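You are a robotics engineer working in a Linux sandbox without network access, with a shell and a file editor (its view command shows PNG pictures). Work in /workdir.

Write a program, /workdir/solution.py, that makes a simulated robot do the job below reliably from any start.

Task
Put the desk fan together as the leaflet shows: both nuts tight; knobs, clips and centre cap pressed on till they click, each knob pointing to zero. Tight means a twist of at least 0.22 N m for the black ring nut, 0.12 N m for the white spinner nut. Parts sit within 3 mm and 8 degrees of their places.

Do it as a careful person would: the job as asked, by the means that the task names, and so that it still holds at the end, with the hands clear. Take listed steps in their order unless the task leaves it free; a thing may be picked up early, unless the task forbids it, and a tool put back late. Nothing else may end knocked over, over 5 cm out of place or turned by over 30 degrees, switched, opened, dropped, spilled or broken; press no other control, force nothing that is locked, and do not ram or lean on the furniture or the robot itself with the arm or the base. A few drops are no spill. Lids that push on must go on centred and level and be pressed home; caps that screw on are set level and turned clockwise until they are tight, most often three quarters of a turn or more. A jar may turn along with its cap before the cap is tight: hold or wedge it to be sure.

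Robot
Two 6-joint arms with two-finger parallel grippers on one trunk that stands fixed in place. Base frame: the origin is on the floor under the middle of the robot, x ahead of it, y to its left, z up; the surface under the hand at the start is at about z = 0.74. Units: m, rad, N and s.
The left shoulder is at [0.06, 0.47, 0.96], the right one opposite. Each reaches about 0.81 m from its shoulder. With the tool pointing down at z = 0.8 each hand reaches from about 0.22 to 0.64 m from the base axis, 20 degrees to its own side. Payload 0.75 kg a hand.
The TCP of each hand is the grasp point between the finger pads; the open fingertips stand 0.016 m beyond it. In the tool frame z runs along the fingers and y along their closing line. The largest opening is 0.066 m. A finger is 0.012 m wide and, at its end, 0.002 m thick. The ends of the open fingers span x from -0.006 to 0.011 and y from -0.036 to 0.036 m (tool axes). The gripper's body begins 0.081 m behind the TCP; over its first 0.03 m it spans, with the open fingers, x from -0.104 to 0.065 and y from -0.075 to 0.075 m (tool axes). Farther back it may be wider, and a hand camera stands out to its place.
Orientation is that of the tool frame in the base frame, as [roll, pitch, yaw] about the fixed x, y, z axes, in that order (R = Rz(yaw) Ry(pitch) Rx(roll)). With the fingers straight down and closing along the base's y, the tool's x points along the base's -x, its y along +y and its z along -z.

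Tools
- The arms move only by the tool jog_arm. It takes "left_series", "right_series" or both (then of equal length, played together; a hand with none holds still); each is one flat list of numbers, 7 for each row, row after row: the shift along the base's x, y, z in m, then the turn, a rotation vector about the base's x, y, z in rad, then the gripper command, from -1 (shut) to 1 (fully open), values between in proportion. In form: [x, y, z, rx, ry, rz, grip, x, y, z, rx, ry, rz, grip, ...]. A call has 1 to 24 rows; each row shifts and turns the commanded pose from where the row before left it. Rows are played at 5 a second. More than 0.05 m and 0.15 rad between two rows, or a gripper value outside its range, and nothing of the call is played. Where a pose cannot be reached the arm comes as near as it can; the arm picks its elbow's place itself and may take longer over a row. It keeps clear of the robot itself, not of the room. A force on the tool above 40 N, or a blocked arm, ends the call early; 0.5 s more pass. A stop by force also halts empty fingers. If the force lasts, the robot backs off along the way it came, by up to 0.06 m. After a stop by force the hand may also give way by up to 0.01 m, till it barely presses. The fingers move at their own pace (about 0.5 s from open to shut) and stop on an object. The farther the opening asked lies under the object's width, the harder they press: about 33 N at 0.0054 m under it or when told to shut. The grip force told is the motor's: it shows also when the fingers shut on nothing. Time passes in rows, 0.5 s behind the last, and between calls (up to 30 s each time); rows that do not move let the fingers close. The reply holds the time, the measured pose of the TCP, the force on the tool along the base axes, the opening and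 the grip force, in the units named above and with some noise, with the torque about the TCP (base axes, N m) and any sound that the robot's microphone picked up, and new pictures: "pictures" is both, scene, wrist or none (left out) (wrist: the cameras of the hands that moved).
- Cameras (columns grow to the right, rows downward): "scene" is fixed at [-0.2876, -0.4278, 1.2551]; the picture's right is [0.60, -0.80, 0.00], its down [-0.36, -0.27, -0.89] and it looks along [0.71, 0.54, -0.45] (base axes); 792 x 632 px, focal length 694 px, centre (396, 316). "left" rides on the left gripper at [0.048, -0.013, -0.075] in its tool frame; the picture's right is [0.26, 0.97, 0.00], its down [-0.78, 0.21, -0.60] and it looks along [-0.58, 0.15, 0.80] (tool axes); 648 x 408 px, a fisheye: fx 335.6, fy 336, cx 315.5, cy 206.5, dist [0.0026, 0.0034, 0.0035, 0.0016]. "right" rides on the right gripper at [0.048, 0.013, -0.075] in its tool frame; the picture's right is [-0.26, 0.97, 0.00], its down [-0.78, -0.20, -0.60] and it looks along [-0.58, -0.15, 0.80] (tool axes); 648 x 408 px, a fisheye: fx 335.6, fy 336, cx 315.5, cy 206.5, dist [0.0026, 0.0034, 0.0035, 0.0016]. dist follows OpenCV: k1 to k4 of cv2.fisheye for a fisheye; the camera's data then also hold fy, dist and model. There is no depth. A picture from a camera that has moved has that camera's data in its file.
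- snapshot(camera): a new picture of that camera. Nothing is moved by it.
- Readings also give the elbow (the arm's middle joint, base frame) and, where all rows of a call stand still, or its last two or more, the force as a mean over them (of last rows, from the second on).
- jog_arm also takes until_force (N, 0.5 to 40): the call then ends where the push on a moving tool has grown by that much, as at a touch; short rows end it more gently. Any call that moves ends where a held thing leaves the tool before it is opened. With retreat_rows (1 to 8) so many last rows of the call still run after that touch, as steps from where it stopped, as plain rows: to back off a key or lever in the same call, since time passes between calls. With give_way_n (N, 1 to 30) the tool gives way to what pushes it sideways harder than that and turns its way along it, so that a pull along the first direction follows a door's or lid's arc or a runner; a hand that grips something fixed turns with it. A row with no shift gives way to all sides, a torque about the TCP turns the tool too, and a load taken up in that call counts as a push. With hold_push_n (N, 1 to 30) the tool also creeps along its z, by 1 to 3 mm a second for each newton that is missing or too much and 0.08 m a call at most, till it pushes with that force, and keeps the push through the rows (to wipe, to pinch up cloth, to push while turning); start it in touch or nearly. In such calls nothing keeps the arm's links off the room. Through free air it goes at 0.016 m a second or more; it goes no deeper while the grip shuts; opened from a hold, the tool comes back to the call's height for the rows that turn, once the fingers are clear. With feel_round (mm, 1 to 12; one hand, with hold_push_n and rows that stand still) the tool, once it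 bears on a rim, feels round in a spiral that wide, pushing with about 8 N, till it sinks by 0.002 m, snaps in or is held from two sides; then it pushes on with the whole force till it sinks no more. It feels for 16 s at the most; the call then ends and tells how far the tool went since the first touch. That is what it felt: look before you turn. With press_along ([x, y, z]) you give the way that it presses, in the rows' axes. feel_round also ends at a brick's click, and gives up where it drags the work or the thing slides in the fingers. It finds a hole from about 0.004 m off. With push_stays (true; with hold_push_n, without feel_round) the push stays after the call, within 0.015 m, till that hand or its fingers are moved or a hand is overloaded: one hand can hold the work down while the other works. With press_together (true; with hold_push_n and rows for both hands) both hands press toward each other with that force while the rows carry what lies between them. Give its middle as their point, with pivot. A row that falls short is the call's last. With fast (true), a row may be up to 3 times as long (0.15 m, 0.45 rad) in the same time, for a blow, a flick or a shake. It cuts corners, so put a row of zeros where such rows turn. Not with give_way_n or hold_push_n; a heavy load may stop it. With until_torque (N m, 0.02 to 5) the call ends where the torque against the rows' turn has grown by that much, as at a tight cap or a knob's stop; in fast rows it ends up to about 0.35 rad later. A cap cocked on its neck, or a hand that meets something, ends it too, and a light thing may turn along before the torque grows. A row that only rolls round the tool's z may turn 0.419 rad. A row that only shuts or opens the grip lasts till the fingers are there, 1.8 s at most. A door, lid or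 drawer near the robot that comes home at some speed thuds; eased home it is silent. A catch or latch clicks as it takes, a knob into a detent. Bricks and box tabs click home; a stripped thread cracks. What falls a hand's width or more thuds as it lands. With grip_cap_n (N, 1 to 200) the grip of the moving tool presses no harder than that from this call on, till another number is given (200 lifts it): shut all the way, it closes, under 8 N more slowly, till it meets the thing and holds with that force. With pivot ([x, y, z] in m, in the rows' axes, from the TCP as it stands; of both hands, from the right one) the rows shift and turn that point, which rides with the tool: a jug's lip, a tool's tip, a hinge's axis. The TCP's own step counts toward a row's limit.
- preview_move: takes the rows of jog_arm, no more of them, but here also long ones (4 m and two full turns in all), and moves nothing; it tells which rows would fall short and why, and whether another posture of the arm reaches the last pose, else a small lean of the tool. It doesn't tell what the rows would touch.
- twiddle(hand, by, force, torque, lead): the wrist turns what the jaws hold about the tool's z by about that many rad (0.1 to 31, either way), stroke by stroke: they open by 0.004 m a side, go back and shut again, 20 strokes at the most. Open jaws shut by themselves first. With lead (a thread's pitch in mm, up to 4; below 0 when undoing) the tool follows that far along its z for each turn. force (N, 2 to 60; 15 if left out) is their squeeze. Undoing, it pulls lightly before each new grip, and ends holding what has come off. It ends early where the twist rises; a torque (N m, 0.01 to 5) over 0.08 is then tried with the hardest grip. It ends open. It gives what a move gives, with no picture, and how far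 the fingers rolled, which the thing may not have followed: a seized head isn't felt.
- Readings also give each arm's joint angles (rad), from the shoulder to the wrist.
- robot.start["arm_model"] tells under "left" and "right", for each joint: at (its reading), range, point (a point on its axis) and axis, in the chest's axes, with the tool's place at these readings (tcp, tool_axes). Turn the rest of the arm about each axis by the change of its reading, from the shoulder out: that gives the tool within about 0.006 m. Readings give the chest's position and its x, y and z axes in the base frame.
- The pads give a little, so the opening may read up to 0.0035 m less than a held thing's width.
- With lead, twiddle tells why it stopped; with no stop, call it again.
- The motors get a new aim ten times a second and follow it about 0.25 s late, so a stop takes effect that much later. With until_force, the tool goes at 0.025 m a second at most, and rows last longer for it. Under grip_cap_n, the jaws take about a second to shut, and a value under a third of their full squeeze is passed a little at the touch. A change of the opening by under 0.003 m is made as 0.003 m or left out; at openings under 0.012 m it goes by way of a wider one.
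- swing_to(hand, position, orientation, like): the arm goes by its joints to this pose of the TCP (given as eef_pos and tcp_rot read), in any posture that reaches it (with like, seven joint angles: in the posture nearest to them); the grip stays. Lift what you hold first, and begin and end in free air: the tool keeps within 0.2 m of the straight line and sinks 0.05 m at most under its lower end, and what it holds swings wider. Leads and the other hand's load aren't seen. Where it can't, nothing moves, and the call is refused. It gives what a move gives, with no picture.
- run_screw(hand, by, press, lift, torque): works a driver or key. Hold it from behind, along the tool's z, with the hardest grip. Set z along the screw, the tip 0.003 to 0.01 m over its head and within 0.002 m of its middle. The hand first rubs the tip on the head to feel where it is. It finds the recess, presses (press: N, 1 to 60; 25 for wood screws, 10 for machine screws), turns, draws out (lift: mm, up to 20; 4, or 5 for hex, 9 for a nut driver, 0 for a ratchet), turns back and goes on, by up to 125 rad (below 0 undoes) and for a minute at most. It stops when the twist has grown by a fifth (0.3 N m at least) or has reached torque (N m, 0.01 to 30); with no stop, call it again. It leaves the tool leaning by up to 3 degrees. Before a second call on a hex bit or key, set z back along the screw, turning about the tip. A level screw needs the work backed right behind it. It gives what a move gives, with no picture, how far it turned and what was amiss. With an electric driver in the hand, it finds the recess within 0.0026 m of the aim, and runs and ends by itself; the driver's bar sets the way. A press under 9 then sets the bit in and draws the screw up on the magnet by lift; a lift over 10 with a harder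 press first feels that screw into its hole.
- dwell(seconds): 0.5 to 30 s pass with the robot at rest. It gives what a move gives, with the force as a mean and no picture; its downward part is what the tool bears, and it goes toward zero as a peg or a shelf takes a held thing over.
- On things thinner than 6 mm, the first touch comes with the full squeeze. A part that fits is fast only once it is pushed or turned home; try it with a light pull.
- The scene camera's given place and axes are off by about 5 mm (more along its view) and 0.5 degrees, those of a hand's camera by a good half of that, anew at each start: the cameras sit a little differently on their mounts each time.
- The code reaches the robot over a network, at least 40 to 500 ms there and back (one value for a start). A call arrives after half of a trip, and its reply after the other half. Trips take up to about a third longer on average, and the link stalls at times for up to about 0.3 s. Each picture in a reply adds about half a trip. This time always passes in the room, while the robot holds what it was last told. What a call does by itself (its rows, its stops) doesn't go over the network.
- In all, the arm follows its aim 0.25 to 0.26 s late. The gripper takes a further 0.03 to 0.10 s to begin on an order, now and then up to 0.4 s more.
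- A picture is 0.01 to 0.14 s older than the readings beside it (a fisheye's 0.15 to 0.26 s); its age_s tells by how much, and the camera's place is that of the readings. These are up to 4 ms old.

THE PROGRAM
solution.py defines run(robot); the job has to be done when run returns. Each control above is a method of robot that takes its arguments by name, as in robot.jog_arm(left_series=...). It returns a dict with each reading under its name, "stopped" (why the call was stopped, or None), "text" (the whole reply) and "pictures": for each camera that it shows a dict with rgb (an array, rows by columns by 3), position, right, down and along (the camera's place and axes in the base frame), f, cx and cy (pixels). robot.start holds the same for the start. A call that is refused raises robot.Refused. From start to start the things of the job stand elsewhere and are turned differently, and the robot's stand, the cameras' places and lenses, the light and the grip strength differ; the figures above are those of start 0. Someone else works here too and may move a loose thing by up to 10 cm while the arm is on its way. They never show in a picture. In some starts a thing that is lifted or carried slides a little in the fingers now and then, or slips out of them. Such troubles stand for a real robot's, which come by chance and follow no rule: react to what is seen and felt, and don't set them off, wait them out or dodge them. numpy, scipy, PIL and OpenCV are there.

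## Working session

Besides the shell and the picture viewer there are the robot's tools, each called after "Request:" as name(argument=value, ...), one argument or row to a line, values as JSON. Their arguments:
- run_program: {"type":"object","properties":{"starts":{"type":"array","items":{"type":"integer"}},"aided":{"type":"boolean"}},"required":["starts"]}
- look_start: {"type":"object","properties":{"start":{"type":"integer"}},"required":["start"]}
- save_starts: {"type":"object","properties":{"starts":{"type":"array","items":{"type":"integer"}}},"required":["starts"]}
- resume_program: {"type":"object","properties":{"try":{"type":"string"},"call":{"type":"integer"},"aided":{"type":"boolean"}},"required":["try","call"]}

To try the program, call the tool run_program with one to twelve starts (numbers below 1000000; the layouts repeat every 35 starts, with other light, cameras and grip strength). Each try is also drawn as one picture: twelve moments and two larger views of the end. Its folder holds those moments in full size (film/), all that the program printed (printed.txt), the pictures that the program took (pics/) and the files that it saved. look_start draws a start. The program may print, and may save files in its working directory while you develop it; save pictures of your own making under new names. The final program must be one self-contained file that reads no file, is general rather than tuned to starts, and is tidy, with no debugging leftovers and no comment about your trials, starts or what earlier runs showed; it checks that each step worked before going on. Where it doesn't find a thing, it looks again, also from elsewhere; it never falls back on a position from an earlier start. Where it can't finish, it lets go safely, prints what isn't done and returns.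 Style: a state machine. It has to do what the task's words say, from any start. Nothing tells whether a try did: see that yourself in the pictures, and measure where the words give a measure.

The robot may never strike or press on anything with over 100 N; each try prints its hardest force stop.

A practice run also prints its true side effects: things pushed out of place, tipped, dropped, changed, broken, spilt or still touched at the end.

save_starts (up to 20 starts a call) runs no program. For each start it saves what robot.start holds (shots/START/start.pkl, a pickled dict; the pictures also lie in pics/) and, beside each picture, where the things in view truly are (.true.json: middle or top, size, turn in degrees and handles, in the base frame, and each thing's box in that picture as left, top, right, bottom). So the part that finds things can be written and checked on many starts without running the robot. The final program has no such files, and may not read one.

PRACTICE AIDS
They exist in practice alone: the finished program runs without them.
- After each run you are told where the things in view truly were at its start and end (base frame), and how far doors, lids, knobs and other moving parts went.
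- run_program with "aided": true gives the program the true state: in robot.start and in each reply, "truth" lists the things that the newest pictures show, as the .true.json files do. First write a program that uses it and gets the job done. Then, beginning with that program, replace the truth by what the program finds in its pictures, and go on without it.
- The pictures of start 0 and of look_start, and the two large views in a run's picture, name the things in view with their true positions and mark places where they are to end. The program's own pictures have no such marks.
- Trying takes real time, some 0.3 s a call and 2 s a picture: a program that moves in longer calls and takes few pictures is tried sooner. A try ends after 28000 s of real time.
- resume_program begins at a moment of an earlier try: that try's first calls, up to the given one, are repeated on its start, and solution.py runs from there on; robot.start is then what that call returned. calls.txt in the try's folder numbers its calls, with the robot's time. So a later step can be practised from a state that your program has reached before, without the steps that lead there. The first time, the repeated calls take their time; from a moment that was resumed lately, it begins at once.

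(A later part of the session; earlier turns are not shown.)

```bash
cd /workdir && cat src/h_room.py
```

```text
from g_finding import *  # BUILD-DROP

# ----------------------------------------------------------------------------------------------
# The fan as it grows, and the choice of grasps and ways that keep clear of everything.
# ----------------------------------------------------------------------------------------------

ORDER = (SPEED_KNOB, TIMER_KNOB, WHITE_GUARD, RING_NUT, SPACER, PROPELLER, SPINNER_NUT, TEAL_GUARD,
         CLIP, CLIP, CLIP, CLIP, CAP)


class Seat:
    """Where a part goes.  Heights of its underside above the stand's, in millimetres: at the top of
    what it must pass, at the mouth of its fit, where it rests unforced, and where it ends."""

    def __init__(self, top, mouth, rest, end, places=((0, 0),)):
        self.top, self.mouth, self.rest, self.end = np.array([top, mouth, rest, end]) * MM
        self.places = [placed(x, y, end) for x, y in places]


SEATS = {
    SPEED_KNOB: Seat(30.5, 30.5, 22.5, 21.5, [(-KNOB_X, KNOB_Y)]),
    TIMER_KNOB: Seat(30.5, 30.5, 22.5, 21.5, [(KNOB_X, KNOB_Y)]),
    WHITE_GUARD: Seat(144, 93.1, 87.8, 87.8),
    RING_NUT: Seat(144, 106.4, 98.7, 93.5),
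    SPACER: Seat(144, 144, 105.5, 105.5),
    PROPELLER: Seat(144, 144, 114, 114),
    SPINNER_NUT: Seat(144, 144, 141.5, 134.5),
    TEAL_GUARD: Seat(149, 136.8, 124.3, 124.3),
    CLIP: Seat(136.8, 136.8, 130.5, 129, [TAB_RADIUS * along(angle * DEG)[:2] for angle in TAB_ANGLES]),
    CAP: Seat(167.8, 167.8, 159.5, 157.5),
}
BLADE_DISC = Solid(62, (4, 16), shows="")
PINS = Body(WHITE_GUARD.body.solids[3::2])
NECK_AND_SHAFT = Body(STAND.body.solids[4:6])


class Fan:
    """The stand and the parts on it, whose poses are given in the stand's frame."""

    def __init__(self, where, parts=()):
        self.pose, self.parts = where, list(parts)

    @property
    def due(self):
        return ORDER[len(self.parts)]

    def has(self, kind):
        return any(part.kind is kind for part in self.parts)

    def free_seats(self, kind):
        return [seat for seat in SEATS[kind].places
                if all(norm(seat[:3, 3] - part.pose[:3, 3]) > 3 * MM for part in self.parts if part.kind is kind)]

    def at_turn_of(self, kind):
        """The fan as it will be when this kind of part is put on."""
        fan = Fan(self.pose, self.parts)
        for earlier in ORDER[len(self.parts):ORDER.index(kind)]:
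            fan.parts.append(Thing(earlier, fan.free_seats(earlier)[0]))
        return fan

    @property
    def body(self):
        """What shows of it from above."""
        shown = {part.kind: part.kind.body for part in self.parts}
        shown[PROPELLER] = Body([PROPELLER.body.solids[0], BLADE_DISC])
        body, hidden = STAND.body, ()
        if self.has(WHITE_GUARD):
            body, hidden = NECK_AND_SHAFT, KNOBS
        if self.has(TEAL_GUARD):
            body, hidden, shown[WHITE_GUARD] = Body([]), (*KNOBS, *NUTS, SPACER, PROPELLER), PINS
        return sum((shown[part.kind].moved(part.pose) for part in self.parts if part.kind not in hidden), body)

    @property
    def skin(self):
        skins = [apply(part.pose, BLADE_DISC.skin(8 * MM)) if part.kind is PROPELLER else part.skin for part in self.parts]
        return apply(self.pose, np.concatenate([STAND.skin, *skins]))

    def goals(self, kind):
        """The poses in which the part may be put on."""
        step = kind.period if kind in KNOBS + GUARDS else 10
        return np.array([self.pose @ seat @ round_about(yaw) for seat in self.free_seats(kind) for yaw in range(0, 360, step)])


def corners(*spans):
    return np.stack(np.meshgrid(*spans), -1).reshape(-1, 3) * MM


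FINGERS = [Hull(finger_points(hull, 1, 0) * MM) for hull in FINGER_HULLS]
HAND_CORNERS = corners((-104, 65), (-75, 75), (-81, -135))
HAND = [Hull(HAND_CORNERS), Hull(corners((-50, 50), (-50, 50), (-135, -250)))]
FIRST_TWIST, LAST_TWIST = -2.6, 2.5
LEANS = np.array([0, 10, 20, 30, 40, 48, -10, -20, -30]) * DEG
VANTAGES = ((0, -1.5, 0), (0, -0.9, 0.1), (0, -0.5, 0.45), (0, 0, 0.2), (0.06, 0, 0.55), (0, 0.5, 0.45), (0, 0.9, 0.1), (0, 1.5, 0))
ELBOW_ROOM = 0.17
FOOT = STAND.body.solids[0].skin(6 * MM)


def clearance(tool, gap, points):
    """The room that the hand has among these points and over the board, beyond what its big parts need."""
    local = apply(inverse(tool), points)
    beside = np.c_[local[:, 0], np.abs(local[:, 1]) - gap / 2, local[:, 2]]
    return min(FINGERS[0].distance(beside), FINGERS[1].distance(beside) - 2 * MM,
               *(hull.distance(local) - 5 * MM for hull in HAND), apply(tool, HAND_CORNERS)[:, 2].min() - BOARD_Z - 10 * MM)


def crowding(room, least):
    """The cost of having so little room."""
    return math.inf if room < least else max(0.0, 1 - (room - least) / (5 * MM)) ** 2


def strain(arm, tools):
    """The cost of the arm's postures for these poses of the tool."""
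    joints = arm.joints_for(tools)
    slack = arm.slack(joints)
    cost = 2 * np.maximum(0.3 - slack, 0) + 0.1 * joints[..., 3] ** 2 + 0.01 * joints[..., 5] ** 2
    return np.where(slack > 0.02, cost, np.inf)


def as_held(kind, held):
    """A part's pose in the tool's frame once the pads have centred it and set it square."""
    if kind is WHITE_GUARD:
        return held
    axis = held[:3, 2]
    rotation = turn_between(axis, unit(axis * [1, 0, 1])) @ held[:3, :3]
    return pose(apply(held, UP * kind.hold_z) * [1, 0, 1] - rotation[:, 2] * kind.hold_z, rotation)


def tip_heights(tools, gaps, board):
    """How high the lowest corner of the fingertips stands over the ground at these openings."""
    tips = corners((TIP_X - 4.8, TIP_X + 4.8), np.outer([-1, 1], gaps).ravel() / 2 / MM, TIP_Z)
    ends = tips @ np.swapaxes(tools[..., :3, :3], -1, -2) + tools[..., None, :3, 3]
    return (ends[..., 2] - board.ground(ends)).min(-1), ends[..., 2].min(-1)


def grasps(thing, board, leans):
    """Poses of the tool that pinch the part with the closing line level, and their costs."""
    kind, axis, tipped = thing.kind, thing.pose[:3, 2], tilt_of(thing.pose) > 50 * DEG
    if kind is WHITE_GUARD:
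        rims = [thing.pose @ round_about(side + aside) for side in range(0, 360, 90) for aside in (-15, 0, 15)]
        spots = [(apply(rim, (74.2 * MM, 0, kind.hold_z)), heading(rim[:3, 1] * sense)) for rim in rims for sense in (1, -1)]
    else:
        centre = thing.middle if tipped else apply(thing.pose, UP * kind.hold_z)
        spots = [(centre, (0 if thing.upright else heading(axis)) + yaw * DEG) for yaw in range(0, 360, 10)]
    pad = pose((0 if kind in NUTS else -TIP_X * MM, 0, kind.hold_z - kind.tips_z - TIP_Z * MM))
    centres, yaws = (np.repeat(column, len(leans), 0) for column in zip(*spots))
    leans = np.tile(leans, len(spots))
    tools = np.tile(np.eye(4), (len(leans), 1, 1))
    tools[:, :3, :3], tools[:, :3, 3] = hand_turn(yaws, leans), centres
    tools = tools @ pad
    heights, lowest = tip_heights(tools, [kind.width, kind.opening + 4 * MM], board)
    lifts = np.maximum(1.5 * MM - heights, 0)
    tools[:, 2, 3] += lifts
    skews = np.abs(tools[:, :3, 1] @ axis)
    usable = (skews < (0.1 if tipped else 0.35)) & (lowest + lifts < thing.skin[:, 2].max() - 2.5 * MM)
    return tools[usable], (np.maximum(0.8 * leans, -1.3 * leans) + 2 * skews + lifts / (8 * MM))[usable]


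def looking_at(arm, point, distance, yaw, lean):
    """The pose of the tool at which the hand's camera has the point in clear view."""
    rotation = hand_turn(yaw, lean)
    return pose(point - rotation @ (unit((-0.35, 0.14 * arm.side, 0.92)) * distance + arm.mount[:3, 3]), rotation)


class Plan:
    """Which arm takes a part with which pose of the tool, and where part and tool end: on the fan,
    or down on the board."""

    def __init__(self, thing, arm, grasp, goal, end, mounts, cost):
        self.thing, self.arm, self.grasp, self.goal, self.end = thing, arm, grasp, goal, end
        self.mounts, self.cost, self.onward = mounts, cost, math.inf


def cheapest(plans):
    return min(filter(None, plans), key=lambda plan: plan.cost, default=None)


class Room:
    """What is known of the table: the board, the fan and the loose parts."""

    def __init__(self, arms, board, fan, things):
        self.arms, self.board, self.fan, self.things = arms, board, fan, things
        self.near = None
        front = max([BOARD_HALF[0] + 0.035] + [board.local(thing.middle)[0] + 0.03 for thing in things])
        across, up = np.meshgrid(np.arange(-0.36, 0.37, 0.012), np.arange(0.0, 0.27, 0.012))
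        self.leaflet = apply(board.pose, np.stack([front + 0.5 * up, across, up + TABLE_Z - BOARD_Z], -1).reshape(-1, 3))

    def obstacles(self, without=None, near=None):
        skins = [thing.skin for thing in self.things if thing is not without]
        if without is None or without.kind is not STAND:
            skins.append(self.fan.skin)
        points = np.concatenate([self.leaflet, *skins])
        return points if near is None else points[norm(points[:, :2] - near[:2], axis=1) < 0.28]

    def blockers(self, thing):
        """The large things that may hide some of this one."""
        shown = [(other.kind.body, other.pose) for other in self.things if not other.kind.small and other is not thing]
        return [(body, where) for body, where in shown + [(STAND.body, self.fan.pose)]
                if norm(where[:3, 3] - thing.middle) < 0.2]

    def without(self, *things):
        room = copy.copy(self)
        room.things = [thing for thing in self.things if thing not in things]
        return room

    def at_turn_of(self, kind, stand):
        """The room as it will be when such a part is put on, with the stand at that pose."""
        room = self.without(*(thing for thing in self.things if ORDER.index(thing.kind) < ORDER.index(kind)))
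        room.fan, room.near = self.fan.at_turn_of(kind), None
        room.fan.pose = stand
        return room

    def pick_cost(self, thing, tool, around):
        kind, own = thing.kind, thing.skin
        cost = crowding(min(clearance(raised(tool, h), kind.opening, around) for h in (0, kind.hover)), 2.5 * MM)
        if kind is PROPELLER:
            blades = own[norm(kind.skin[:, :2], axis=1) > 16 * MM]
            return cost + 0.5 * crowding(min(clearance(tool, gap, blades) for gap in (kind.width, kind.opening)), 0.5 * MM)
        return cost + (math.inf if clearance(tool, kind.opening, own) < 0.5 * MM else 0)

    def reach_costs(self, arm, thing, tools):
        """The costs of the arm's postures at these grasps, and of departing from the plan in hand."""
        costs = strain(arm, tools) + strain(arm, raised(tools, thing.kind.hover))
        if self.near:
            costs += [0.4 * (arm is not self.near.arm or norm(difference(tool, self.near.grasp)) > 0.1) for tool in tools]
        return costs

    def can_pick(self, thing):
        tools, around = grasps(thing, self.board, LEANS)[0], self.obstacles(thing, thing.middle)
        reached = np.min([self.reach_costs(arm, thing, tools) for arm in self.arms], 0) < math.inf
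        return any(self.pick_cost(thing, tool, around) < math.inf for tool in tools[reached])

    def goal_costs(self, arm, kind, ends, goals, mounts):
        """The costs of these poses of the tool at the goals, as far as posture and sight go."""
        seat = SEATS[kind]
        rise = seat.top - seat.end + 12 * MM if mounts else 30 * MM
        costs = strain(arm, ends) + strain(arm, raised(ends, rise))
        if not mounts:
            sunk = np.maximum(-tip_heights(ends, [kind.release], self.board)[0], 0)
            costs += np.where(sunk < 3 * MM, sunk / (3 * MM), np.inf)
        elif kind in NUTS:
            costs += np.abs(arm.joints_for(ends)[..., 5] - FIRST_TWIST)
        elif kind in (*KNOBS, CLIP):
            inward = self.fan.pose[:2, 3] - goals[:, :2, 3]
            facing = -(ends[..., :2, 0] * inward).sum(-1) / norm(inward, axis=-1) / norm(ends[..., :2, 0], axis=-1)
            costs += np.where(facing > (-1 if kind is CLIP else -0.3), 0.3 * (1 - facing), np.inf)
        return costs, rise

    def best_plan(self, thing, goals, mounts, holder=None):
        """The cheapest way to take the part to one of the goals.  The holder is an arm that has it already."""
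        kind, best = thing.kind, None
        around, there = self.obstacles(thing, thing.middle), self.obstacles(thing, goals[0, :3, 3])
        leans = LEANS[:1] if mounts and kind in NUTS else LEANS
        tools, own_costs = (holder.tool[None], np.zeros(1)) if holder else grasps(thing, self.board, leans)
        if not len(tools):
            return None
        helds = [inverse(tool) @ thing.pose for tool in tools]
        ends = goals[None] @ np.array([inverse(held if holder else as_held(kind, held)) for held in helds])[:, None]
        picks, places = {}, {}
        for arm in [holder] if holder else self.arms:
            at_goals, rise = self.goal_costs(arm, kind, ends, goals, mounts)
            costs = (own_costs + (0 if holder else self.reach_costs(arm, thing, tools)))[:, None] + at_goals
            for i, j in zip(*np.unravel_index(np.argsort(costs, axis=None), costs.shape)):
                if costs[i, j] >= (best.cost if best else math.inf):
                    break
                if i not in picks:
                    picks[i] = 0 if holder else self.pick_cost(thing, tools[i], around)
                if picks[i] < math.inf:
                    key = np.round(ends[i, j] * 1000).astype(int).tobytes()
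                    if key not in places:
                        room = min(clearance(raised(ends[i, j], h), kind.release, there) for h in (0, rise / 2, rise))
                        places[key] = crowding(room, (-1 if holder else 1) * MM if mounts else 4 * MM)
                    cost = costs[i, j] + picks[i] + places[key]
                    if cost < (best.cost if best else math.inf):
                        best = Plan(thing, arm, tools[i], goals[j], ends[i, j], mounts, cost)
        return best

    def mounting(self, thing, holder=None):
        """A plan that takes the part straight onto the fan.  A nut has to sit on the wrist's axis."""
        if holder and thing.kind in NUTS:
            held = inverse(holder.tool) @ thing.pose
            fit = norm(held[:2, 3]) < 3 * MM and angle_between(held[:3, 2], -UP) < 7 * DEG
        else:
            fit = holder or tilt_of(thing.pose) < (5 if thing.kind in NUTS else 15) * DEG
        return self.best_plan(thing, self.fan.goals(thing.kind), True, holder) if fit else None

    def free_spots(self, thing, way, spare):
        """Places on the board with room for the part and for the hand, off the stand's way and away
        from the spare place, the handiest first."""
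        radius = thing.kind.radius
        spots = MAP[::12, ::12].reshape(-1, 2)
        spots = spots[self.board.inset(spots) > min(radius, 30 * MM) + 18 * MM]
        spots = spots[norm(spots - way[-1][:2, 3], axis=1) > 0.125 + radius]
        if spare is not None:
            spots = spots[norm(spots - spare[:2], axis=1) > ELBOW_ROOM + 0.01]
        taken = np.concatenate([self.obstacles(thing), *(apply(where, FOOT) for where in way)])[::3, :2]
        room = np.array([norm(taken - spot, axis=1).min() for spot in spots]) - radius
        reach = np.min([norm(spots - arm.shoulder[:2], axis=1) for arm in self.arms], 0)
        costs = norm(spots - thing.middle[:2], axis=1) + np.abs(reach - 0.45) + 5 * np.maximum(0.07 - room, 0)
        return [spots[k] for k in np.argsort(costs) if room[k] > 20 * MM]

    def ferrying(self, thing, spare=None, holder=None):
        """A plan that sets the part down where it can be taken onto the fan, or else between the arms.
        One that is tipped is turned as far toward upright as the wrist allows, and topples the rest."""
        if not holder and not self.can_pick(thing):
            return None
        kind, tilt = thing.kind, tilt_of(thing.pose)
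        way = [self.fan.pose] + [where for leg in self.stand_legs() for where in leg]
        later = self.at_turn_of(kind, way[-1]).without(thing)
        nearest = min((arm.shoulder - thing.middle for arm in self.arms), key=norm)
        aligned = rot_z(-heading(thing.pose[:3, 2] if tilt < 150 * DEG else nearest)) @ thing.pose[:3, :3]
        spots, yaws = self.free_spots(thing, way, spare), range(0, 360, 30)

        def plan_to(spot, rotation, yaws):
            goals = np.array([lying(kind, spot, rot_z(yaw * DEG) @ rotation, BOARD_Z) for yaw in yaws])
            return self.best_plan(thing, goals, False, holder)

        for swing in dict.fromkeys(np.clip((tilt, tilt - 25 * DEG, 0), 0, 65 * DEG)):
            rotation, plans = rot_y(-swing) @ aligned, []
            for spot in spots[:120:3]:
                plan = plan_to(spot, rotation, yaws)
                if plan is None:
                    continue
                plans.append(plan)
                costs = {yaw: then.cost for yaw in (yaws if kind in KNOBS else [0])
                         if (then := later.mounting(Thing(kind, level_at(*spot, yaw * DEG + yaw_of(rotation)))))}
                if costs and kind in KNOBS:
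                    plan = plan_to(spot, rotation, [yaw for yaw in costs if costs[yaw] < min(costs.values()) + 0.4])
                if costs and plan:
                    plan.onward = min(costs.values())
                    return plan
                if kind in KNOBS and len(plans) > 8:
                    break
            if plans:
                return min(plans, key=lambda plan: plan.cost + 10 * max(norm(plan.goal[:3, 3] - arm.shoulder) for arm in self.arms))
        return None

    def freeing(self, thing):
        """A plan that takes away a neighbour which keeps the hand from this part."""
        near = [other for other in self.things if other is not thing and norm(other.middle - thing.middle) < ELBOW_ROOM]
        if self.can_pick(thing) or not self.without(*near).can_pick(thing):
            return None
        near.sort(key=lambda other: (not self.without(other).can_pick(thing), norm(other.middle - thing.middle)))
        return next(filter(None, (self.ferrying(other, thing.middle) for other in near)), None)

    def stand_legs(self):
        """How the stand is slid and then turned to where both arms can work on it, with its knobs
        toward the robot: for each leg, the poses along it."""
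        here, yaw = self.fan.pose, yaw_of(self.fan.pose)
        x = 0.355 + max(0.07 - self.board.inset((0.355, 0)), 0)
        placed = abs(here[0, 3] - x) < 0.022 and abs(here[1, 3]) < 0.03
        facing = yaw if abs(wrap(yaw + 90 * DEG)) < 35 * DEG else -90 * DEG
        ways = []
        for spot in [here[:2, 3]] if placed else [(x, y) for y in (0, -0.015, 0.015)]:
            stops = [level_at(*here[:2, 3], yaw), level_at(*spot, yaw), level_at(*spot, facing)]
            steps = [norm(difference(b, a) / [1, 1, 1, 10, 10, 10]) for a, b in zip(stops, stops[1:])]
            ways.append([straight(a, b, math.ceil(step / 0.022)) for a, b, step in zip(stops, stops[1:], steps) if step > 1e-3])
        return [] if self.fan.has(WHITE_GUARD) else min(ways, key=lambda legs: len(self.in_the_way(legs)))

    def in_the_way(self, legs):
        """The parts that the stand's foot would meet along these legs."""
        def meets(thing, where):
            return (np.abs(apply(inverse(where), thing.skin)[:, :2] / MM - (0, -22)) < (72, 82)).all(1).any()

        return [thing for thing in self.things if any(meets(thing, where) for leg in legs for where in leg)]

    def shoving(self, leg):
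        """A plan that moves the stand along the leg, held by its motor."""
        stand, plans = Thing(STAND, level_at(*self.fan.pose[:2, 3], yaw_of(self.fan.pose))), []
        around = self.obstacles(stand)
        tools, own_costs = grasps(stand, self.board, LEANS[:6])
        paths = np.array([stand.pose, *leg])[None] @ inverse(stand.pose) @ tools[:, None]
        for arm in self.arms:
            jumps = np.abs(np.diff(arm.joints_for(paths), axis=1)).max((1, 2))
            costs = (own_costs + self.reach_costs(arm, stand, tools) + strain(arm, paths).max(1)
                     + strain(arm, raised(paths[:, -1], STAND.hover)) + np.where(jumps < 0.8, 0, np.inf))
            for i in np.argsort(costs)[:min(40, np.isfinite(costs).sum())]:
                cost = costs[i] + self.pick_cost(stand, tools[i], around)
                plans.append(Plan(stand, arm, tools[i], leg, paths[i, -1], False, cost))
        return cheapest(plan for plan in plans if plan.cost < math.inf)

    def next_plan(self):
        """What to move next: the stand to its place, a part out of the way, or the next part onto the fan."""
        legs = self.stand_legs()
        for thing in self.in_the_way(legs):
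            if plan := self.ferrying(thing) or self.freeing(thing):
                return plan
        if legs:
            return self.shoving(legs[0])
        kind = self.fan.due
        for thing in self.things if kind is WHITE_GUARD else ():
            if not self.at_turn_of(thing.kind, self.fan.pose).can_pick(thing) and (plan := self.ferrying(thing)):
                return plan
        things = [thing for thing in self.things if thing.kind is kind]
        direct = cheapest(map(self.mounting, things))
        if direct and direct.cost < 2.5:
            return direct
        ferry = cheapest(map(self.ferrying, [direct.thing] if direct else things))
        if direct:
            return ferry if ferry and ferry.onward < direct.cost - 1 else direct
        return ferry or next(filter(None, map(self.freeing, things)), None)

    def vantages(self, arm, point, distance):
        """Poses of the tool in free air from which the arm sees the point."""
        points, ahead = self.obstacles(), heading(point - arm.shoulder)
        tools = [looking_at(arm, point, distance + farther, ahead + aside, lean) for farther, aside, lean in VANTAGES]
        return [tool for tool in tools if arm.slack(arm.joints_for(tool)) > 0 and clearance(tool, FULL_GAP, points) > 14 * MM]

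    def route(self, arm, target, load=None, held=None):
        """Joint angles that take the tool to the target at the lowest height that is clear."""
        def aloft(tool, height):
            tool = raised(tool, max(0.0, height - tool[2, 3]))
            for _ in range(60):
                if arm.joints_for(tool)[2] > JOINT_RANGE[0, 2]:
                    break
                tool = pose(3 * MM * unit((arm.shoulder - tool[:3, 3]) * [1, 1, 0])) @ tool
            return tool

        def clear(tool):
            carried = load and (load.kind.hull.distance(apply(inverse(tool @ held), points)) < 15 * MM
                                or apply(tool @ held, load.kind.skin)[:, 2].min() < BOARD_Z + 15 * MM)
            return not carried and tool[2, 3] > BOARD_Z + 35 * MM and clearance(tool, max(arm.opening, arm.gap), points) > 12 * MM

        here, points = arm.tool, self.obstacles(load)
        for height in (0.0, 0.83, 0.87, 0.91, 0.95, 0.98, 1.01):
            first, last = aloft(here, height), aloft(target, height)
            start, end = arm.joints_for(first), arm.joints_for(last)
            count = 2 + int(norm(first[:3, 3] - last[:3, 3]) / 0.015 + np.abs(end - start).max() / 0.15)
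            if all(map(clear, arm.tool_at(np.linspace(start, end, count)))):
                break
        return arm.line(here, first) + [start, end, end] + arm.line(last, target)
```

```bash
cd /workdir && cat dev/xp.py dev/base.py dev/t_plan.py dev/t_why.py solution.py dev/sv.py dev/t_cal.py dev/t_find.py dev/show.py dev/lay.py
```

```text
"""experiment harness (aided)"""
import sys; sys.path.insert(0,'/workdir/dev'); sys.path.insert(0,'/workdir/src')
from base import Rec, extra, truth, load
from f_arm import *
from scipy.optimize import least_squares
import pickle, os
np.set_printoptions(precision=2,suppress=True,linewidth=200)
NAMES={'stand':('desk fan stand',(0,-22,72)),'white guard':('small white guard',(0,0,24.5)),'teal guard':('small teal guard',(0,0,22)),'propeller':('small orange propeller',(5.5,1.5,10)),
 'spacer':('hub spacer',(0,0,4.2)),'speed knob':('black speed knob',(0,0,8)),'timer knob':('red timer knob',(0,0,8)),'ring nut':('black ring nut',(0,0,5)),'spinner nut':('white spinner nut',(0,0,7.3)),'clip':('rim clip',(0,0,6.3)),'cap':('centre cap',(0,0,7))}
BODIES={k.name:k.body for k in(STAND,SPEED_KNOB,TIMER_KNOB,WHITE_GUARD,RING_NUT,SPACER,PROPELLER,SPINNER_NUT,TEAL_GUARD,CLIP,CAP)}; BODIES['cap']=CAP.body
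U=np.array([1e3]*3+[57.3]*3)
class X:
    def __init__(s,robot):
        s.robot=Rec(robot)
        if len(robot.start.get('pictures') or {})<3:
            d=pickle.load(open(f'/workdir/shots/{start_no()%35}/start.pkl','rb')); d.pop('truth',None); robot.start=s.robot.start={**d,**robot.start,'pictures':d['pictures']}
        s.link=Link(s.robot); s.arms={h:Arm(s.link,h) for h in('left','right')}; s.T={}; s.note(robot.start)
        call=s.link.call
        def c(control,**kw):
            r=call(control,**kw); s.note(r); return r
        s.link.call=c
    def note(s,r):
        for k,(n,c) in NAMES.items():
            t=truth(r,n)
            if t: s.T[k]=t
    def tp(s,k,i=0):
        t=s.T[k][i]; R=rot_z(t['yaw']*DEG); return pose(np.array(t['centre'])-R@np.array(NAMES[k][1])*MM,R)
    def say(s,a,t='',*keys):
        r=s.link.latest; T=a.tool
        print(f"[{s.robot.n}] {t} t={r['time_s']} p={T[:3,3]*1e3} F={r[a.name+'_contact_force']} M={r[a.name+'_torque']} gap={a.gap*1e3:.1f} gf={r[a.name+'_gripper_force']} {extra(r)}")
        for k in keys: print('     ',k,[(t['centre'],t['yaw'],t['tilt']) for t in s.T[k]])
    def tt(s,a,*keys):
        s.link.call('snapshot',camera=a.name); print('     ',*[(k,[(t['centre'],t['yaw'],t['tilt']) for t in s.T[k]]) for k in keys])
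    def travel(s,a,target,z=0.985,**kw):
        def raised_(T):
            T=T.copy(); T[2,3]=max(T[2,3],z)
            for i in range(60):
                if a.joints_for(T)[2]>JOINT_RANGE[0,2]+0.05: break
                T[:2,3]-=unit(T[:2,3]-a.shoulder[:2])*0.003
            return T
        here=a.tool; A_,B=raised_(here),raised_(target)
        assert a.slack(a.joints_for(target))>-0.05,a.joints_for(target)
        r=a.follow(a.line(here,A_)+[a.joints_for(B)]+a.line(B,target),**{'rest':2,**kw})
        if r['stopped']: s.say(a,'STOP in travel')
        return r
    def park(s,a): s.travel(a,pose([0.28,0.42*a.side,1.02],DOWN),rest=0)
    def settle(s,a,target,held=np.eye(4),quiet=True,**kw):
        n=s.robot.n; a.settle(target,held,**kw)
        if not quiet: print('   settle',s.robot.n-n,difference(target,a.tool@held)*U)
    def both(s,a,k,held,S,stack,seat,t='',sd=(.0015,.0015,.0015,.04,.04,.04),v=None,reach=0):
        v=v or a.look(); kf=max((s.fit(v,k,a.tool@held@round_about(y),sd,blockers=[(stack,inverse(v.pose)@S)]) for y in ((-6,-3,0,3,6) if 'guard' in k else (0,))),key=lambda f:f.support)
        f=s.fit(v,stack,S,(.003,.003,.002,.01,.01,.03),blockers=[(BODIES[k],kf.where)],reach=reach)
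        print('  ',t,'dS',difference(f.world,S)*U,round(f.support,2),f.count,'part-seat',difference(kf.world,f.world@seat)*U,round(kf.support,2),kf.count,[(t['centre'],t['yaw'],t['tilt']) for t in s.T[k]][:1])
        return f.world,inverse(a.tool)@kf.world
    def fit(s,v,k,W,sd=(.003,.003,.001,.003,.003,.05),reach=0,blockers=(),spreads=(4,3,2,1.5,1,.8,.8)):
        w=inverse(v.pose)@W; b=BODIES[k] if isinstance(k,str) else k; w2=slide(v,b,w,reach,blockers)[1] if reach else w
        f=fit_edges(v,b,w2,w,spread_of(sd[:3],sd[3:],v.pose[:3,:3].T),blockers,spreads); f.world=v.pose@f.where; return f
    def view_pose(s,a,target,dist,yaw,lean,look=(-0.35,0.14,0.92)):
        R=hand_turn(yaw,lean); l=unit(np.array(look)*[1,a.side,1]); return pose(np.array(target)-R@(l*dist+a.mount[:3,3]),R)
    def calibrate(s):
        S=s.tp('stand'); S[2,3]=0.748
        for a in s.arms.values(): s.park(a)
        for a in s.arms.values():
            r=s.travel(a,pose([0.42,0.2*a.side,0.97],DOWN),look=True)
            a.mount,sup=fit_mount(View(r['pictures'][a.name]),a.mount,a.gap); O=[]
            az=heading(S[:3,3]-a.shoulder)
            for dist,dy,lean in((.27,0,.2),(.27,-.9,.1),(.27,.9,.1),(.33,0,.55),(.27,-.5,.45),(.27,.5,.45),(.26,1.5,0),(.26,-1.5,0),(.33,0,.1)):
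                T=s.view_pose(a,S[:3,3]+[0,0,.06],dist,az+dy,lean)
                if a.slack(a.joints_for(T))<0 or T[2,3]<0.93: continue
                v=a.view(s.travel(a,T,z=0.95,look=True)); w=slide(v,BODIES['stand'],inverse(v.pose)@S,45)[1]
                f=fit_edges(v,BODIES['stand'],w,w,spread_of(0.012,0.06),spreads=(6,4,4,3,2,1.5,1,.8))
                if f.support>0.55: O.append((v.joints,f))
            def res(x): return np.concatenate([x[:6]/.04,(x[6:]-[0,0,.004])/.002]+[np.linalg.cholesky(np.linalg.inv(f.covariance+spread_of(0.0003,0.002))).T@difference(inverse(a.tool_at(q,x)@a.mount)@S,f.where) for q,f in O])
            o=least_squares(res,np.zeros(9),x_scale=.01); a.errors=o.x; print(a.name,'mount',round(sup,2),len(O),'errors',o.x[:6]/DEG,o.x[6:]*1e3,round(o.cost))
            s.park(a)
    def save(s,name): pickle.dump((s.T,{h:{k:v for k,v in a.__dict__.items() if k!='link'} for h,a in s.arms.items()},getattr(s,'keep',None)),open(f'/workdir/view/{name}.pkl','wb')); print('saved',name,'at call',s.robot.n)
    def load(s,name,resync=False):
        s.T,d,s.keep=pickle.load(open(f'/workdir/view/{name}.pkl','rb'))
        for h,a in s.arms.items():
            a.__dict__.update(d[h])
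            if resync: a.aim=a.joints+np.mean(friction_lag(a.joints),0)
        s.note(s.robot.start)
    def fingers(s,a): return ()
    def hover(s,a,G,h): return pose([0,0,h])@G
    def pick(s,a,k,W,G,opening,h=0.035,blockers=(),sd=(.004,.004,.001,.003,.003,.1),lift=0.03,hover=0.012):
        """G: tool pose in the part frame"""
        a.opening=opening
        v=a.view(s.travel(a,pose([0,0,h])@W@G,look=True)); f=s.fit(v,k,W,sd,reach=20,blockers=blockers)
        print('  refit',k,difference(f.world,W)*U,round(f.support,2),f.count); W=f.world
        s.settle(a,pose([0,0,hover])@W@G,height=.003,quiet=False); a.move(W@G,rest=1,pace=0.012); s.settle(a,W@G,tolerance=.001,quiet=False)
        before=inverse(a.tool)@W
        v=a.view(a.grip(0,rest=3,look=True)); s.say(a,'shut')
        v=a.view(a.move(pose([0,0,lift])@a.tool,rest=2,look=True,pace=0.02))
        f=s.fit(v,k,a.tool@before,(.002,.002,.002,.03,.03,.05)); held=inverse(a.tool)@f.world
        print('  inhand',difference(held,before)*U,round(f.support,2),f.count,'held',held[:3,3]*1e3)
        return held
    def screw(s,a,k,S,st,z,grip_z,width,light,tight,way=1,n=12):
        """z: height of the nut's underside over the stand's origin"""
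        for i in range(n):
            a.grip(width+0.012,rest=1,grip_cap_n=200); a.relax(); r=a.roll(-way*2.7-a.joints[5],rest=2,pictures='wrist'); v=a.view(r)
            f=s.fit(v,st,S,(.003,.003,.002,.01,.01,.05),blockers=[(BODIES[k],inverse(v.pose)@S@pose([0,0,z]))]); S=f.world
            g=s.fit(v,k,S@pose([0,0,z]),(.0004,.0004,.001,.003,.003,.001),blockers=[(st,f.where)]); d=inverse(S)@g.world; z=d[2,3]
            T=pose(g.world[:3,3]+S[:3,2]*(grip_z+.016),turn_between(a.tool[:3,2],-S[:3,2])@a.tool[:3,:3]); c=s.robot.n; a.settle(T,tolerance=.0006,height=.0012); c=s.robot.n-c
            e=difference(T,a.tool)*U; a.grip(0,rest=2,grip_cap_n=light); a.bear(np.eye(4),1.5,rest=0); q=a.joints[5]
            r=a.roll(way*5.3,until_torque=0.08); s.link.call('snapshot',camera=a.name)
            print(f'stroke z={z*1e3:.1f} sup {f.support:.2f} {g.support:.2f} settle {c}',e[:5],f'by {a.joints[5]-q:.2f} t={r["time_s"]}',(a.tool-T)[:3,3]*1e3,r[a.name+'_torque'],r[a.name+'_gripper_force'],extra(r)[:40],*[(t['centre'],t['yaw']) for t in s.T[k]+s.T['stand']])
            if r['stopped']: break
            z-=0.0008
        a.grip(0,rest=2,grip_cap_n=200); a.bear(np.eye(4),6,rest=1)
        for i in range(8):
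            m=way*a.reading('torque')[2]; s.link.call('snapshot',camera=a.name); print('  tighten',round(a.joints[5],3),m,extra(s.link.latest),*[(t['centre'],t['yaw']) for t in s.T[k]+s.T['stand']])
            if m>=tight: break
            a.roll(way*np.clip((tight+0.05-m)/7,0.01,0.05),rest=1)
        a.relax(); a.grip(width+0.012)
        return S
    def thread(s,a,k,held,S,st,entry,yaw,sd=(.001,.001,.001,.02,.02,.001),clear=0.156,name=None,depth=0.004,feel=True):
        seat=pose([0,0,entry],rot_z(yaw)); T=lambda h:pose([0,0,h])@S@seat; h=max(clear-entry,0.012)
        v=a.view(s.travel(a,T(h)@inverse(held),z=0.97,look=True)); S,held=s.both(a,k,held,S,st,seat,'high',v=v,reach=10,sd=sd)
        s.settle(a,T(0.004),held,height=.002,tolerance=.001,quiet=False); S,held=s.both(a,k,held,S,st,seat,'low',sd=sd)
        s.settle(a,T(0.003),held,height=.0015,tolerance=.0005,quiet=False)
        if name: s.keep=(S,held,seat); s.save(name)
        a.move(T(-depth)@inverse(held),free=False,rest=1,pace=.003); e=difference(a.tool@held,T(0))*U; s.say(a,'plain'); print(e)
        if e[2]>-depth*500 and feel:
            a.feel(held); s.say(a,'feel'); print(difference(a.tool@held,T(0))*U)
        return s.both(a,k,held,S,st,seat,'in',sd=sd)+(seat,)
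def start_no(): return int(os.getcwd().split('start')[-1])

def moved(body,at): return body.moved(at)
def top_grip(z,yaw,lean=0,x=0,y=0): return pose([x,y,z],hand_turn(yaw,lean))@pose([-.0025,0,-.016])
import numpy as np, pickle, time, os, cv2
from scipy.spatial.transform import Rotation as Rot
def Rx(a): return Rot.from_euler('x',a).as_matrix()
def Ry(a): return Rot.from_euler('y',a).as_matrix()
def Rz(a): return Rot.from_euler('z',a).as_matrix()
DOWN=np.diag([-1.,1,-1])
SIDE={'left':1,'right':-1}
def shoulder(h): return np.array([0.06,0.47*SIDE[h],0.96])
def rot(r,h): return Rot.from_euler('xyz',r[h+'_tcp_rot']).as_matrix()
def pos(r,h): return np.array(r[h+'_eef_pos'])
def eul(R): return [float(a) for a in Rot.from_matrix(R).as_euler('xyz')]
def reach(h,p,R): return np.linalg.norm(p-R[:,2]*0.2-shoulder(h))
def campos(h): return np.array([0.048,-0.013*SIDE[h],-0.075])
class Rec:
    """records every call"""
    def __init__(s,robot):
        s.robot=robot; s.start=robot.start; s.Refused=robot.Refused; s.n=0; s.t0=time.time()
        s.f=open('rec.pkl','wb'); s.tag=''
        pickle.dump(('start',{},robot.start,''),s.f)
    def __getattr__(s,name):
        def call(**kw):
            t=time.time()
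            r=getattr(s.robot,name)(**kw)
            s.n+=1; r['_real']=time.time()-t
            pickle.dump((name,kw,r,s.tag),s.f); s.f.flush()
            return r
        return call
def load(run):
    out=[]
    with open(os.path.join(run,'rec.pkl'),'rb') as f:
        while True:
            try: out.append(pickle.load(f))
            except EOFError: return out
def view_pose(h,target,dist,az,tilt,look=(-0.45,0.0,0.89)):
    R=Rz(az)@Ry(-tilt)@DOWN
    l=np.array(look,float); l[1]=0.14*SIDE[h]; l/=np.linalg.norm(l)
    return np.array(target)-R@(l*dist+campos(h)),R
def rotvec(R): return Rot.from_matrix(R).as_rotvec()
def expm(v): return Rot.from_rotvec(v).as_matrix()
def extra(r):
    skip=('time_s','left_','right_','chest','stops so','left joints','right joints')
    return ' | '.join(l for l in r['text'].split('\n') if not l.startswith(skip))
class A:
    last=None
    def __init__(s,robot,h):
        s.robot=robot; s.h=h; s.g=1.0
        A.last=robot.start
    @property
    def p(s): return pos(A.last,s.h)
    @property
    def R(s): return rot(A.last,s.h)
    @property
    def F(s): return np.array(A.last[s.h+'_contact_force'])
    @property
    def gap(s): return A.last[s.h+'_finger_gap']
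    def say(s,t=''):
        r=A.last;h=s.h
        print(f"[{s.robot.n}] {t} t={r['time_s']} p={r[h+'_eef_pos']} rot={np.round(rotvec(s.R@DOWN),3)} F={r[h+'_contact_force']} M={r[h+'_torque']} gap={r[h+'_finger_gap']} gf={r[h+'_gripper_force']} {extra(r)}")
    def jog(s,d=(0,0,0),w=(0,0,0),n=None,g=None,still=0,step=0.03,**kw):
        d=np.array(d,float); w=np.array(w,float)
        if g is not None: s.g=g
        if n is None: n=int(max(1,np.ceil(np.linalg.norm(d)/step),np.ceil(np.linalg.norm(w)/0.14)))
        while n>0:
            k=min(n,24-still); 
            rows=[*map(float,d/n),*map(float,w/n),s.g]*k+([0,0,0,0,0,0,s.g]*still if k==n else [])
            d=d-d/n*k; w=w-w/n*k; n-=k
            A.last=s.robot.jog_arm(**{s.h+'_series':rows},**kw)
            if A.last['stopped']: break
        return A.last
    def to(s,p,R=None,tol=0.001,it=3,**kw):
        R=s.R if R is None else R
        for i in range(it):
            d=np.array(p)-s.p; w=rotvec(R@s.R.T)
            if np.linalg.norm(d)<tol and np.linalg.norm(w)<0.015: break
            s.jog(d,w,**kw)
            if A.last['stopped']: break
        return A.last
    def swing(s,p,R,**kw):
        A.last=s.robot.swing_to(hand=s.h,position=[float(x) for x in p],orientation=eul(R),**kw); return A.last
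    def snap(s,cam=None):
        r=s.robot.snapshot(camera=cam or s.h); return r
    def call(s,name,**kw):
        A.last=getattr(s.robot,name)(**kw); return A.last
def gv(gap): return float(np.clip(gap/0.066*2-1,-1,1))
def truth(r,name): return [t for t in r.get('truth',[]) if t['name']==name]
from t_cal import *
from h_room import *
from lay import things as truths
import os; os.chdir('/workdir')
KINDS={k.name:k for k in ORDER+(STAND,)}
def true_room(s):
    link=Link(Fake(pickle.load(open(f'shots/{s}/start.pkl','rb')))); arms=[Arm(link,h) for h in('left','right')]
    T=truths(s); b=[t for t in T if 'board' in t['name']][0]; board=Board.__new__(Board); board.pose=pose([*b['centre'][:2],BOARD_Z],rot_z((b['yaw']+90)*DEG)); things=[]
    for k,(n,c) in NM.items():
        for t in T:
            if t['name']==n:
                R=rot_z(board.outward(np.array(t['centre'])))@rot_y(t['tilt']*DEG)@rot_z(t['yaw']*DEG-board.outward(np.array(t['centre'])))
                things.append(Thing(KINDS[k],pose(np.array(t['centre'])-R@np.array(c)*MM,R)))
    stand=[t for t in things if t.kind is STAND][0]; things.remove(stand)
    return Room(arms,board,Fan(stand.pose),things)
def desc(p):
    if p is None: return 'NONE'
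    T=p.grasp; return f"{p.thing.kind.name[:3]} {p.arm.name[0]}{math.asin(np.clip(T[2,0],-1,1))/-DEG:.0f}/{p.cost:.1f}"+('' if p.mounts or p.thing.kind is STAND else '>'+str(tuple(int(x) for x in p.goal[:2,3]*1e3)).replace(' ',''))
if __name__=='__main__':
  for s in (range(int(sys.argv[1]),35,2) if len(sys.argv)<3 else map(int,sys.argv[2:])):
    room=true_room(s); t0=time.time(); out=[]
    if len(room.things)<13: out.append(f'only {len(room.things)}')
    for i in range(40):
        if len(room.fan.parts)==13: break
        if not any(t.kind is room.fan.due for t in room.things): room.fan.parts.append(Thing(room.fan.due,room.fan.free_seats(room.fan.due)[0])); continue
        p=room.next_plan()
        if p is None: out.append('NONE '+room.fan.due.name); break
        if not p.mounts or p.cost>2.2: out.append(desc(p))
        if p.thing.kind is STAND: room.fan.pose=p.goal[-1]
        elif p.mounts: room.things.remove(p.thing); room.fan.parts.append(Thing(p.thing.kind,inverse(room.fan.pose)@p.goal))
        else:
            g=p.goal; t=tilt_of(g); R=turn_between(g[:3,2],UP if t<45*DEG else unit(g[:3,2]*[1,1,0]) if t<135*DEG else -UP)@g[:3,:3]
            p.thing.pose=lying(p.thing.kind,Thing(p.thing.kind,g).middle[:2],R,BOARD_Z)
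    else: out.append('LOOP')
    print(s,', '.join(out),round(time.time()-t0),flush=True)
from t_plan import *
for s in (5,8,13):
    room=true_room(s); legs=room.stand_legs()
    print(s,'stand',room.fan.pose[:2,3]*1e3,round(yaw_of(room.fan.pose)/DEG),[(t.kind.name,(t.middle[:2]*1e3).round(),(apply(inverse(room.fan.pose),t.middle)[:2]*1e3).round(),room.can_pick(t)) for t in room.in_the_way(legs)])
room=true_room(33); room.fan.pose=room.stand_legs()[-1][-1]; print(room.fan.pose[:2,3],yaw_of(room.fan.pose)/DEG,[(t.kind.name,(t.middle[:2]*1e3).round()) for t in room.things])
later=room.at_turn_of(CLIP,room.fan.pose); later.things=[]
for seat in later.fan.free_seats(CLIP):
    g=np.array([later.fan.pose@seat@round_about(y) for y in range(0,360,10)])
    print(g[0,:2,3],[desc(later.best_plan(Thing(CLIP,level_at(*p,0)),g,True)) for p in((.424,.304),(.616,-.175),(.4,-.175),(.5,.2))])
import sys; sys.path.insert(0,'/workdir/dev')
from xp import *
def run(robot):
    x=X(robot); S=x.tp('stand'); S[2,3]=0.748
    for a in x.arms.values(): x.park(a)
    x.link.call('snapshot',camera='scene')
    for a in x.arms.values():
        x.robot.tag='survey'
        for px,py,yaw,lean in((.27,.42,0,0),(.39,.43,0,0),(.51,.42,0,5),(.49,.16,-15,5),(.38,.14,-15,0),(.27,.13,-15,0)):
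            x.travel(a,pose([px,py*a.side,1.0],hand_turn(yaw*a.side*DEG,lean*DEG)),look=True)
        az=heading(S[:3,3]-a.shoulder); x.robot.tag='calib'
        for dist,dy,lean in((.27,0,.2),(.27,-.9,.1),(.27,.9,.1),(.33,0,.55),(.27,-.5,.45),(.27,.5,.45),(.26,1.5,0),(.26,-1.5,0)):
            T=x.view_pose(a,S[:3,3]+[0,0,.06],dist,az+dy,lean)
            if a.slack(a.joints_for(T))<0 or T[2,3]<0.93: continue
            x.travel(a,T,z=0.95,look=True)
        x.park(a)
"""survey data loader"""
import sys; sys.path.insert(0,'/workdir/dev'); sys.path.insert(0,'/workdir/src')
from base import load, truth
from f_arm import *
import glob
class Fake:
    class Refused(Exception): pass
    def __init__(s,start): s.start=start
def survey(run):
    R=load(run); link=Link(Fake(R[0][2])); arms={h:Arm(link,h) for h in('left','right')}; shots=[]; T={}
    for n,kw,r,tag in R:
        for t in r.get('truth',[]): T[(t['name'],tuple(np.round(t['centre'],2)))]=t
        if n=='start': continue
        for c,p in (r.get('pictures') or {}).items(): shots.append((c,r,tag))
    return link,arms,shots,list(T.values())
RUNS=sorted(glob.glob('/workdir/runs/034_*'),key=lambda r:int(r.split('start')[-1]))
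from sv import *
from g_finding import *
import time,pickle
np.set_printoptions(precision=1,suppress=True,linewidth=200)
U=np.array([1e3]*3+[57.3]*3)
NM={'stand':('desk fan stand',(0,-22,72)),'white guard':('small white guard',(0,0,24.5)),'teal guard':('small teal guard',(0,0,22)),'propeller':('small orange propeller',(5.5,1.5,10)),
 'spacer':('hub spacer',(0,0,4.2)),'speed knob':('black speed knob',(0,0,8)),'timer knob':('red timer knob',(0,0,8)),'ring nut':('black ring nut',(0,0,5)),'spinner nut':('white spinner nut',(0,0,7.3)),'clip':('rim clip',(0,0,6.3)),'centre cap':('centre cap',(0,0,7))}
def err(th,T):
    n,c=NM[th.kind.name]; ts=[t for t in T if t['name']==n]
    t=min(ts,key=lambda t:norm(np.array(t['centre'])-th.middle)); R=rot_z(t['yaw']*DEG)
    p=np.array(t['centre'])-R@np.array([c[0],c[1],0])*MM
    return np.r_[(th.middle-p)*1e3,wrap(yaw_of(th.pose)/DEG-t['yaw'],th.kind.period) if th.kind.period else 0],t
def views_of(run):
    link,arms,shots,T=survey(run); V=[]
    for c,r,tag in shots:
        if c=='scene': continue
        link.latest=r; v=arms[c].view(r); v.tag=tag; V.append(v)
    return arms,V,T
def prep(run):
    arms,V,T=views_of(run); t0=time.time()
    for a in arms.values():
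        vs=[v for v in V if v.arm is a]
        a.mount=max((fit_mount(v,a.mount,v.gap) for v in vs[2:6]),key=lambda f:f[1])[0]
        for v in vs: a.locate(v)
    SV=[v for v in V if v.tag=='survey']
    board=Board(SV); t1=time.time(); marks=find_landmarks(SV,board); t2=time.time()
    print(run[-7:],[(k,max(f+[0])) for k,f in find_landmarks.log])
    g=Gauge(list(arms.values())); g.add(marks,SV,45*MM); t3=time.time()
    print('   survey',[sum(s[0] is a for s in g.sightings) for a in g.arms],*[err(m,T)[0][[0,1,3]] for m in marks]); E=[a.errors for a in g.arms]
    g.add(marks,[v for v in V if v.tag!='survey'],20*MM)
    for v in V: v.arm.locate(v)
    print('   all   ',[sum(s[0] is a for s in g.sightings) for a in g.arms],*[err(m,T)[0][[0,1,3]] for m in marks],'change',*[(a.errors-e)[:6]/DEG for a,e in zip(g.arms,E)],'t',*np.diff([t0,t1,t2,t3,time.time()]).round())
    pickle.dump(({h:(a.mount,a.errors) for h,a in arms.items()},[(m.kind.name,m.pose) for m in marks]),open(run+'/cal.pkl','wb'))
def loaded(run):
    arms,V,T=views_of(run); c,m=pickle.load(open(run+'/cal.pkl','rb'))
    for h,a in arms.items(): a.mount,a.errors=c[h]
    for v in V: v.arm.locate(v)
    return arms,V,T,dict(m)
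if __name__=='__main__':
    for run in RUNS[int(sys.argv[1])::2]: prep(run)
from t_cal import *
ALL=[STAND,SPEED_KNOB,TIMER_KNOB,WHITE_GUARD,RING_NUT,SPACER,PROPELLER,SPINNER_NUT,TEAL_GUARD,CAP]+[CLIP]*4
def go(run):
    arms,V,T,marks=loaded(run); t0=time.time(); board=Board(V); marks=[Thing(k,marks[k.name]) for k in ALL if k.name in marks]
    things=find_things(V,[k for k in ALL if k not in [m.kind for m in marks]],board,marks)
    print(run[-7:],'found',len(things)+len(marks),'t',round(time.time()-t0))
    for th,sup,score in find_things.options:
        e,t=err(th,T); ok=norm(e[:2])<20
        if ok and th not in things and any(o.kind is th.kind and norm(o.middle-th.middle)<.015 for o in things): continue
        if (th in things)!=ok or ok and (abs(e[2])>3 or abs(tilt_of(th.pose)/DEG-t['tilt'])>7 or sup<0.6 or score<0.5 and th.kind.small): print('   ','TAKEN' if th in things else 'left ',th.kind.name,th.middle*1e3,'score',round(score,2),'sup',round(sup,2),'err',e,'tilt',round(tilt_of(th.pose)/DEG),t['tilt'])
    for k in set(ALL):
        for t in T:
            if t['name']==NM[k.name][0] and not any(th.kind is k and norm(th.middle-t['centre'])<.035 for th in things+marks): print('    MISSING',k.name,t['centre'],t['tilt'])
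    pickle.dump((board.pose,[(th.kind.name,th.pose) for th in things+marks]),open(run+'/things.pkl','wb'))
if __name__=='__main__':
    for run in (RUNS[int(sys.argv[1])::2] if len(sys.argv)<3 else ['/workdir/runs/034_start'+s for s in sys.argv[2:]]): go(run)
import sys; sys.path.insert(0,'/workdir/dev')
from base import *
def pics(run):
    out=[]
    for i,(n,kw,r,tag) in enumerate(load(run)):
        for c,p in (r.get('pictures') or {}).items(): out.append((i,c,p,tag))
    return out
def grid(ims,cols,fn,scale=1.0):
    h=max(i.shape[0] for i in ims); w=max(i.shape[1] for i in ims)
    ims=[np.pad(i,((0,h-i.shape[0]),(0,w-i.shape[1]),(0,0))) for i in ims]
    while len(ims)%cols: ims.append(ims[0]*0)
    g=np.vstack([np.hstack(ims[k:k+cols]) for k in range(0,len(ims),cols)])
    if scale!=1: g=cv2.resize(g,None,fx=scale,fy=scale,interpolation=cv2.INTER_CUBIC if scale>1 else cv2.INTER_AREA)
    cv2.imwrite(fn,g)
def lab(p,t,flip=False):
    im=p['rgb'][:,:,::-1]
    if flip: im=im[::-1,::-1]
    im=im.copy(); cv2.putText(im,t,(4,14),0,0.5,(0,255,255),1); return im
if __name__=='__main__':
    run=sys.argv[1]; sel=[int(a) for a in sys.argv[4:]]
    P=pics(run)
    grid([lab(p,f'{i} {t}',c!='scene') for i,c,p,t in P if i in sel],int(sys.argv[2]),'view/a.jpg',float(sys.argv[3]))
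import json,glob,pickle,numpy as np
def things(s):
    d={}
    for c in ['scene','left','right']:
        for t in json.load(open(f'shots/{s}/pics/000_{c}.true.json'))['things']:
            d[(t['name'],tuple(t['centre']))]=t
    return list(d.values())
if __name__=='__main__':
  names={}
  for s in range(35):
    for t in things(s): names.setdefault(t['name'],[]).append((s,t))
  for n,l in names.items():
    print('==',n,len(l))
    if n=='rim clip':
        for s in range(35):
            print(s,[ (t['centre'],t['tilt']) for q,t in l if q==s])
    else:
        for s,t in l: print(s,t['centre'],t['size'],t['yaw'],t['tilt'],t['foot_top_z'])
```

```bash
cd /workdir/dev && (timeout 500 python t_plan.py 0 5 8 13 > /tmp/a.txt 2>&1 & timeout 500 python t_plan.py 0 14 33 > /tmp/b.txt 2>&1; wait; cat /tmp/a.txt /tmp/b.txt; timeout 300 python t_why.py)
```

```text
5 tim l-0/0.0>(328,160), sta l10/0.1, rin l-0/0.1>(496,496), cli r-20/2.8 17
8 spe r10/0.1>(376,-151), cli r-0/0.0>(304,-127), cen r20/0.3>(544,-175), sta l-0/0.0, tim l30/0.8>(568,184), rin l-0/0.2>(496,424) 16
13 tim l-0/0.0>(352,160), sta l20/0.3, spe l10/0.3>(424,112), rin l30/1.5>(520,160), spi l40/1.1>(473,258), cli r-10/0.3>(400,-175) 26
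14 sta r-0/0.0, whi l-0/0.0>(520,208), NONE speed knob 0
33 tim r-0/0.0>(496,-175), spi l-0/0.1>(424,280), cli l10/0.4>(472,352), cen r10/0.4>(448,-151), sta l10/0.1, rin l-0/0.1>(496,160), rin l-0/0.1>(400,160), rin l-0/0.2>(400,160), rin l-0/0.2>(400,160), rin l-0/0.2>(400,160), rin l-0/0.2>(400,160), rin l-0/0.2>(400,160), rin l-0/0.2>(400,160), rin l-0/0.2>(400,160), rin l-0/0.2>(400,160), rin l-0/0.2>(400,160), rin l-0/0.2>(400,160), rin l-0/0.2>(400,160), rin l-0/0.2>(400,160), rin l-0/0.2>(400,160), rin l-0/0.2>(400,160), rin l-0/0.2>(400,160), rin l-0/0.2>(400,160), rin l-0/0.2>(400,160), rin l-0/0.2>(400,160), rin l-0/0.2>(400,160), rin l-0/0.2>(400,160), rin l-0/0.2>(400,160), rin l-0/0.2>(400,160), rin l-0/0.2>(400,160), rin l-0/0.2>(400,160), rin l-0/0.2>(400,160), rin l-0/0.2>(400,160), rin l-0/0.2>(400,160), rin l-0/0.2>(400,160), rin l-0/0.2>(400,160), rin l-0/0.2>(400,160), LOOP 168
5 stand [539. 145.] -90 [('teal guard', array([540., -22.]), array([167.,   1.]), True), ('timer knob', array([348., 111.]), array([  34., -191.]), True)]
8 stand [507. 150.] -90 [('teal guard', array([571., -21.]), array([171.,  64.]), True), ('speed knob', array([435., -50.]), array([200., -72.]), True), ('clip', array([297.,  15.]), array([ 135., -210.]), True), ('centre cap', array([401.,  13.]), array([ 137., -106.]), True)]
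13 stand [507.  50.] -90 [('teal guard', array([ 510., -116.]), array([166.,   3.]), True), ('timer knob', array([333.,  80.]), array([ -30., -174.]), True)]
[ 0.4 -0. ] -90.0 [('white guard', array([613., 334.])), ('teal guard', array([586., -24.])), ('propeller', array([367., 436.])), ('spacer', array([667., 537.])), ('speed knob', array([497., 436.])), ('timer knob', array([349., -66.])), ('ring nut', array([607., 535.])), ('spinner nut', array([434., 177.])), ('clip', array([ 410., -178.])), ('clip', array([396., 221.])), ('clip', array([ 635., -172.])), ('clip', array([490.,  90.])), ('centre cap', array([325.,  42.]))]
[ 0.5 -0.1] ['NONE', 'cli r30/1.3', 'cli r10/1.1', 'NONE']
[0.5 0.1] ['cli l10/1.2', 'NONE', 'NONE', 'cli l20/1.1']
[0.3 0.1] ['cli l10/0.8', 'cli r20/2.6', 'cli r20/2.5', 'cli l10/0.8']
[ 0.3 -0.1] ['cli l20/2.5', 'cli r30/1.1', 'cli r10/0.8', 'cli l20/2.4']
```

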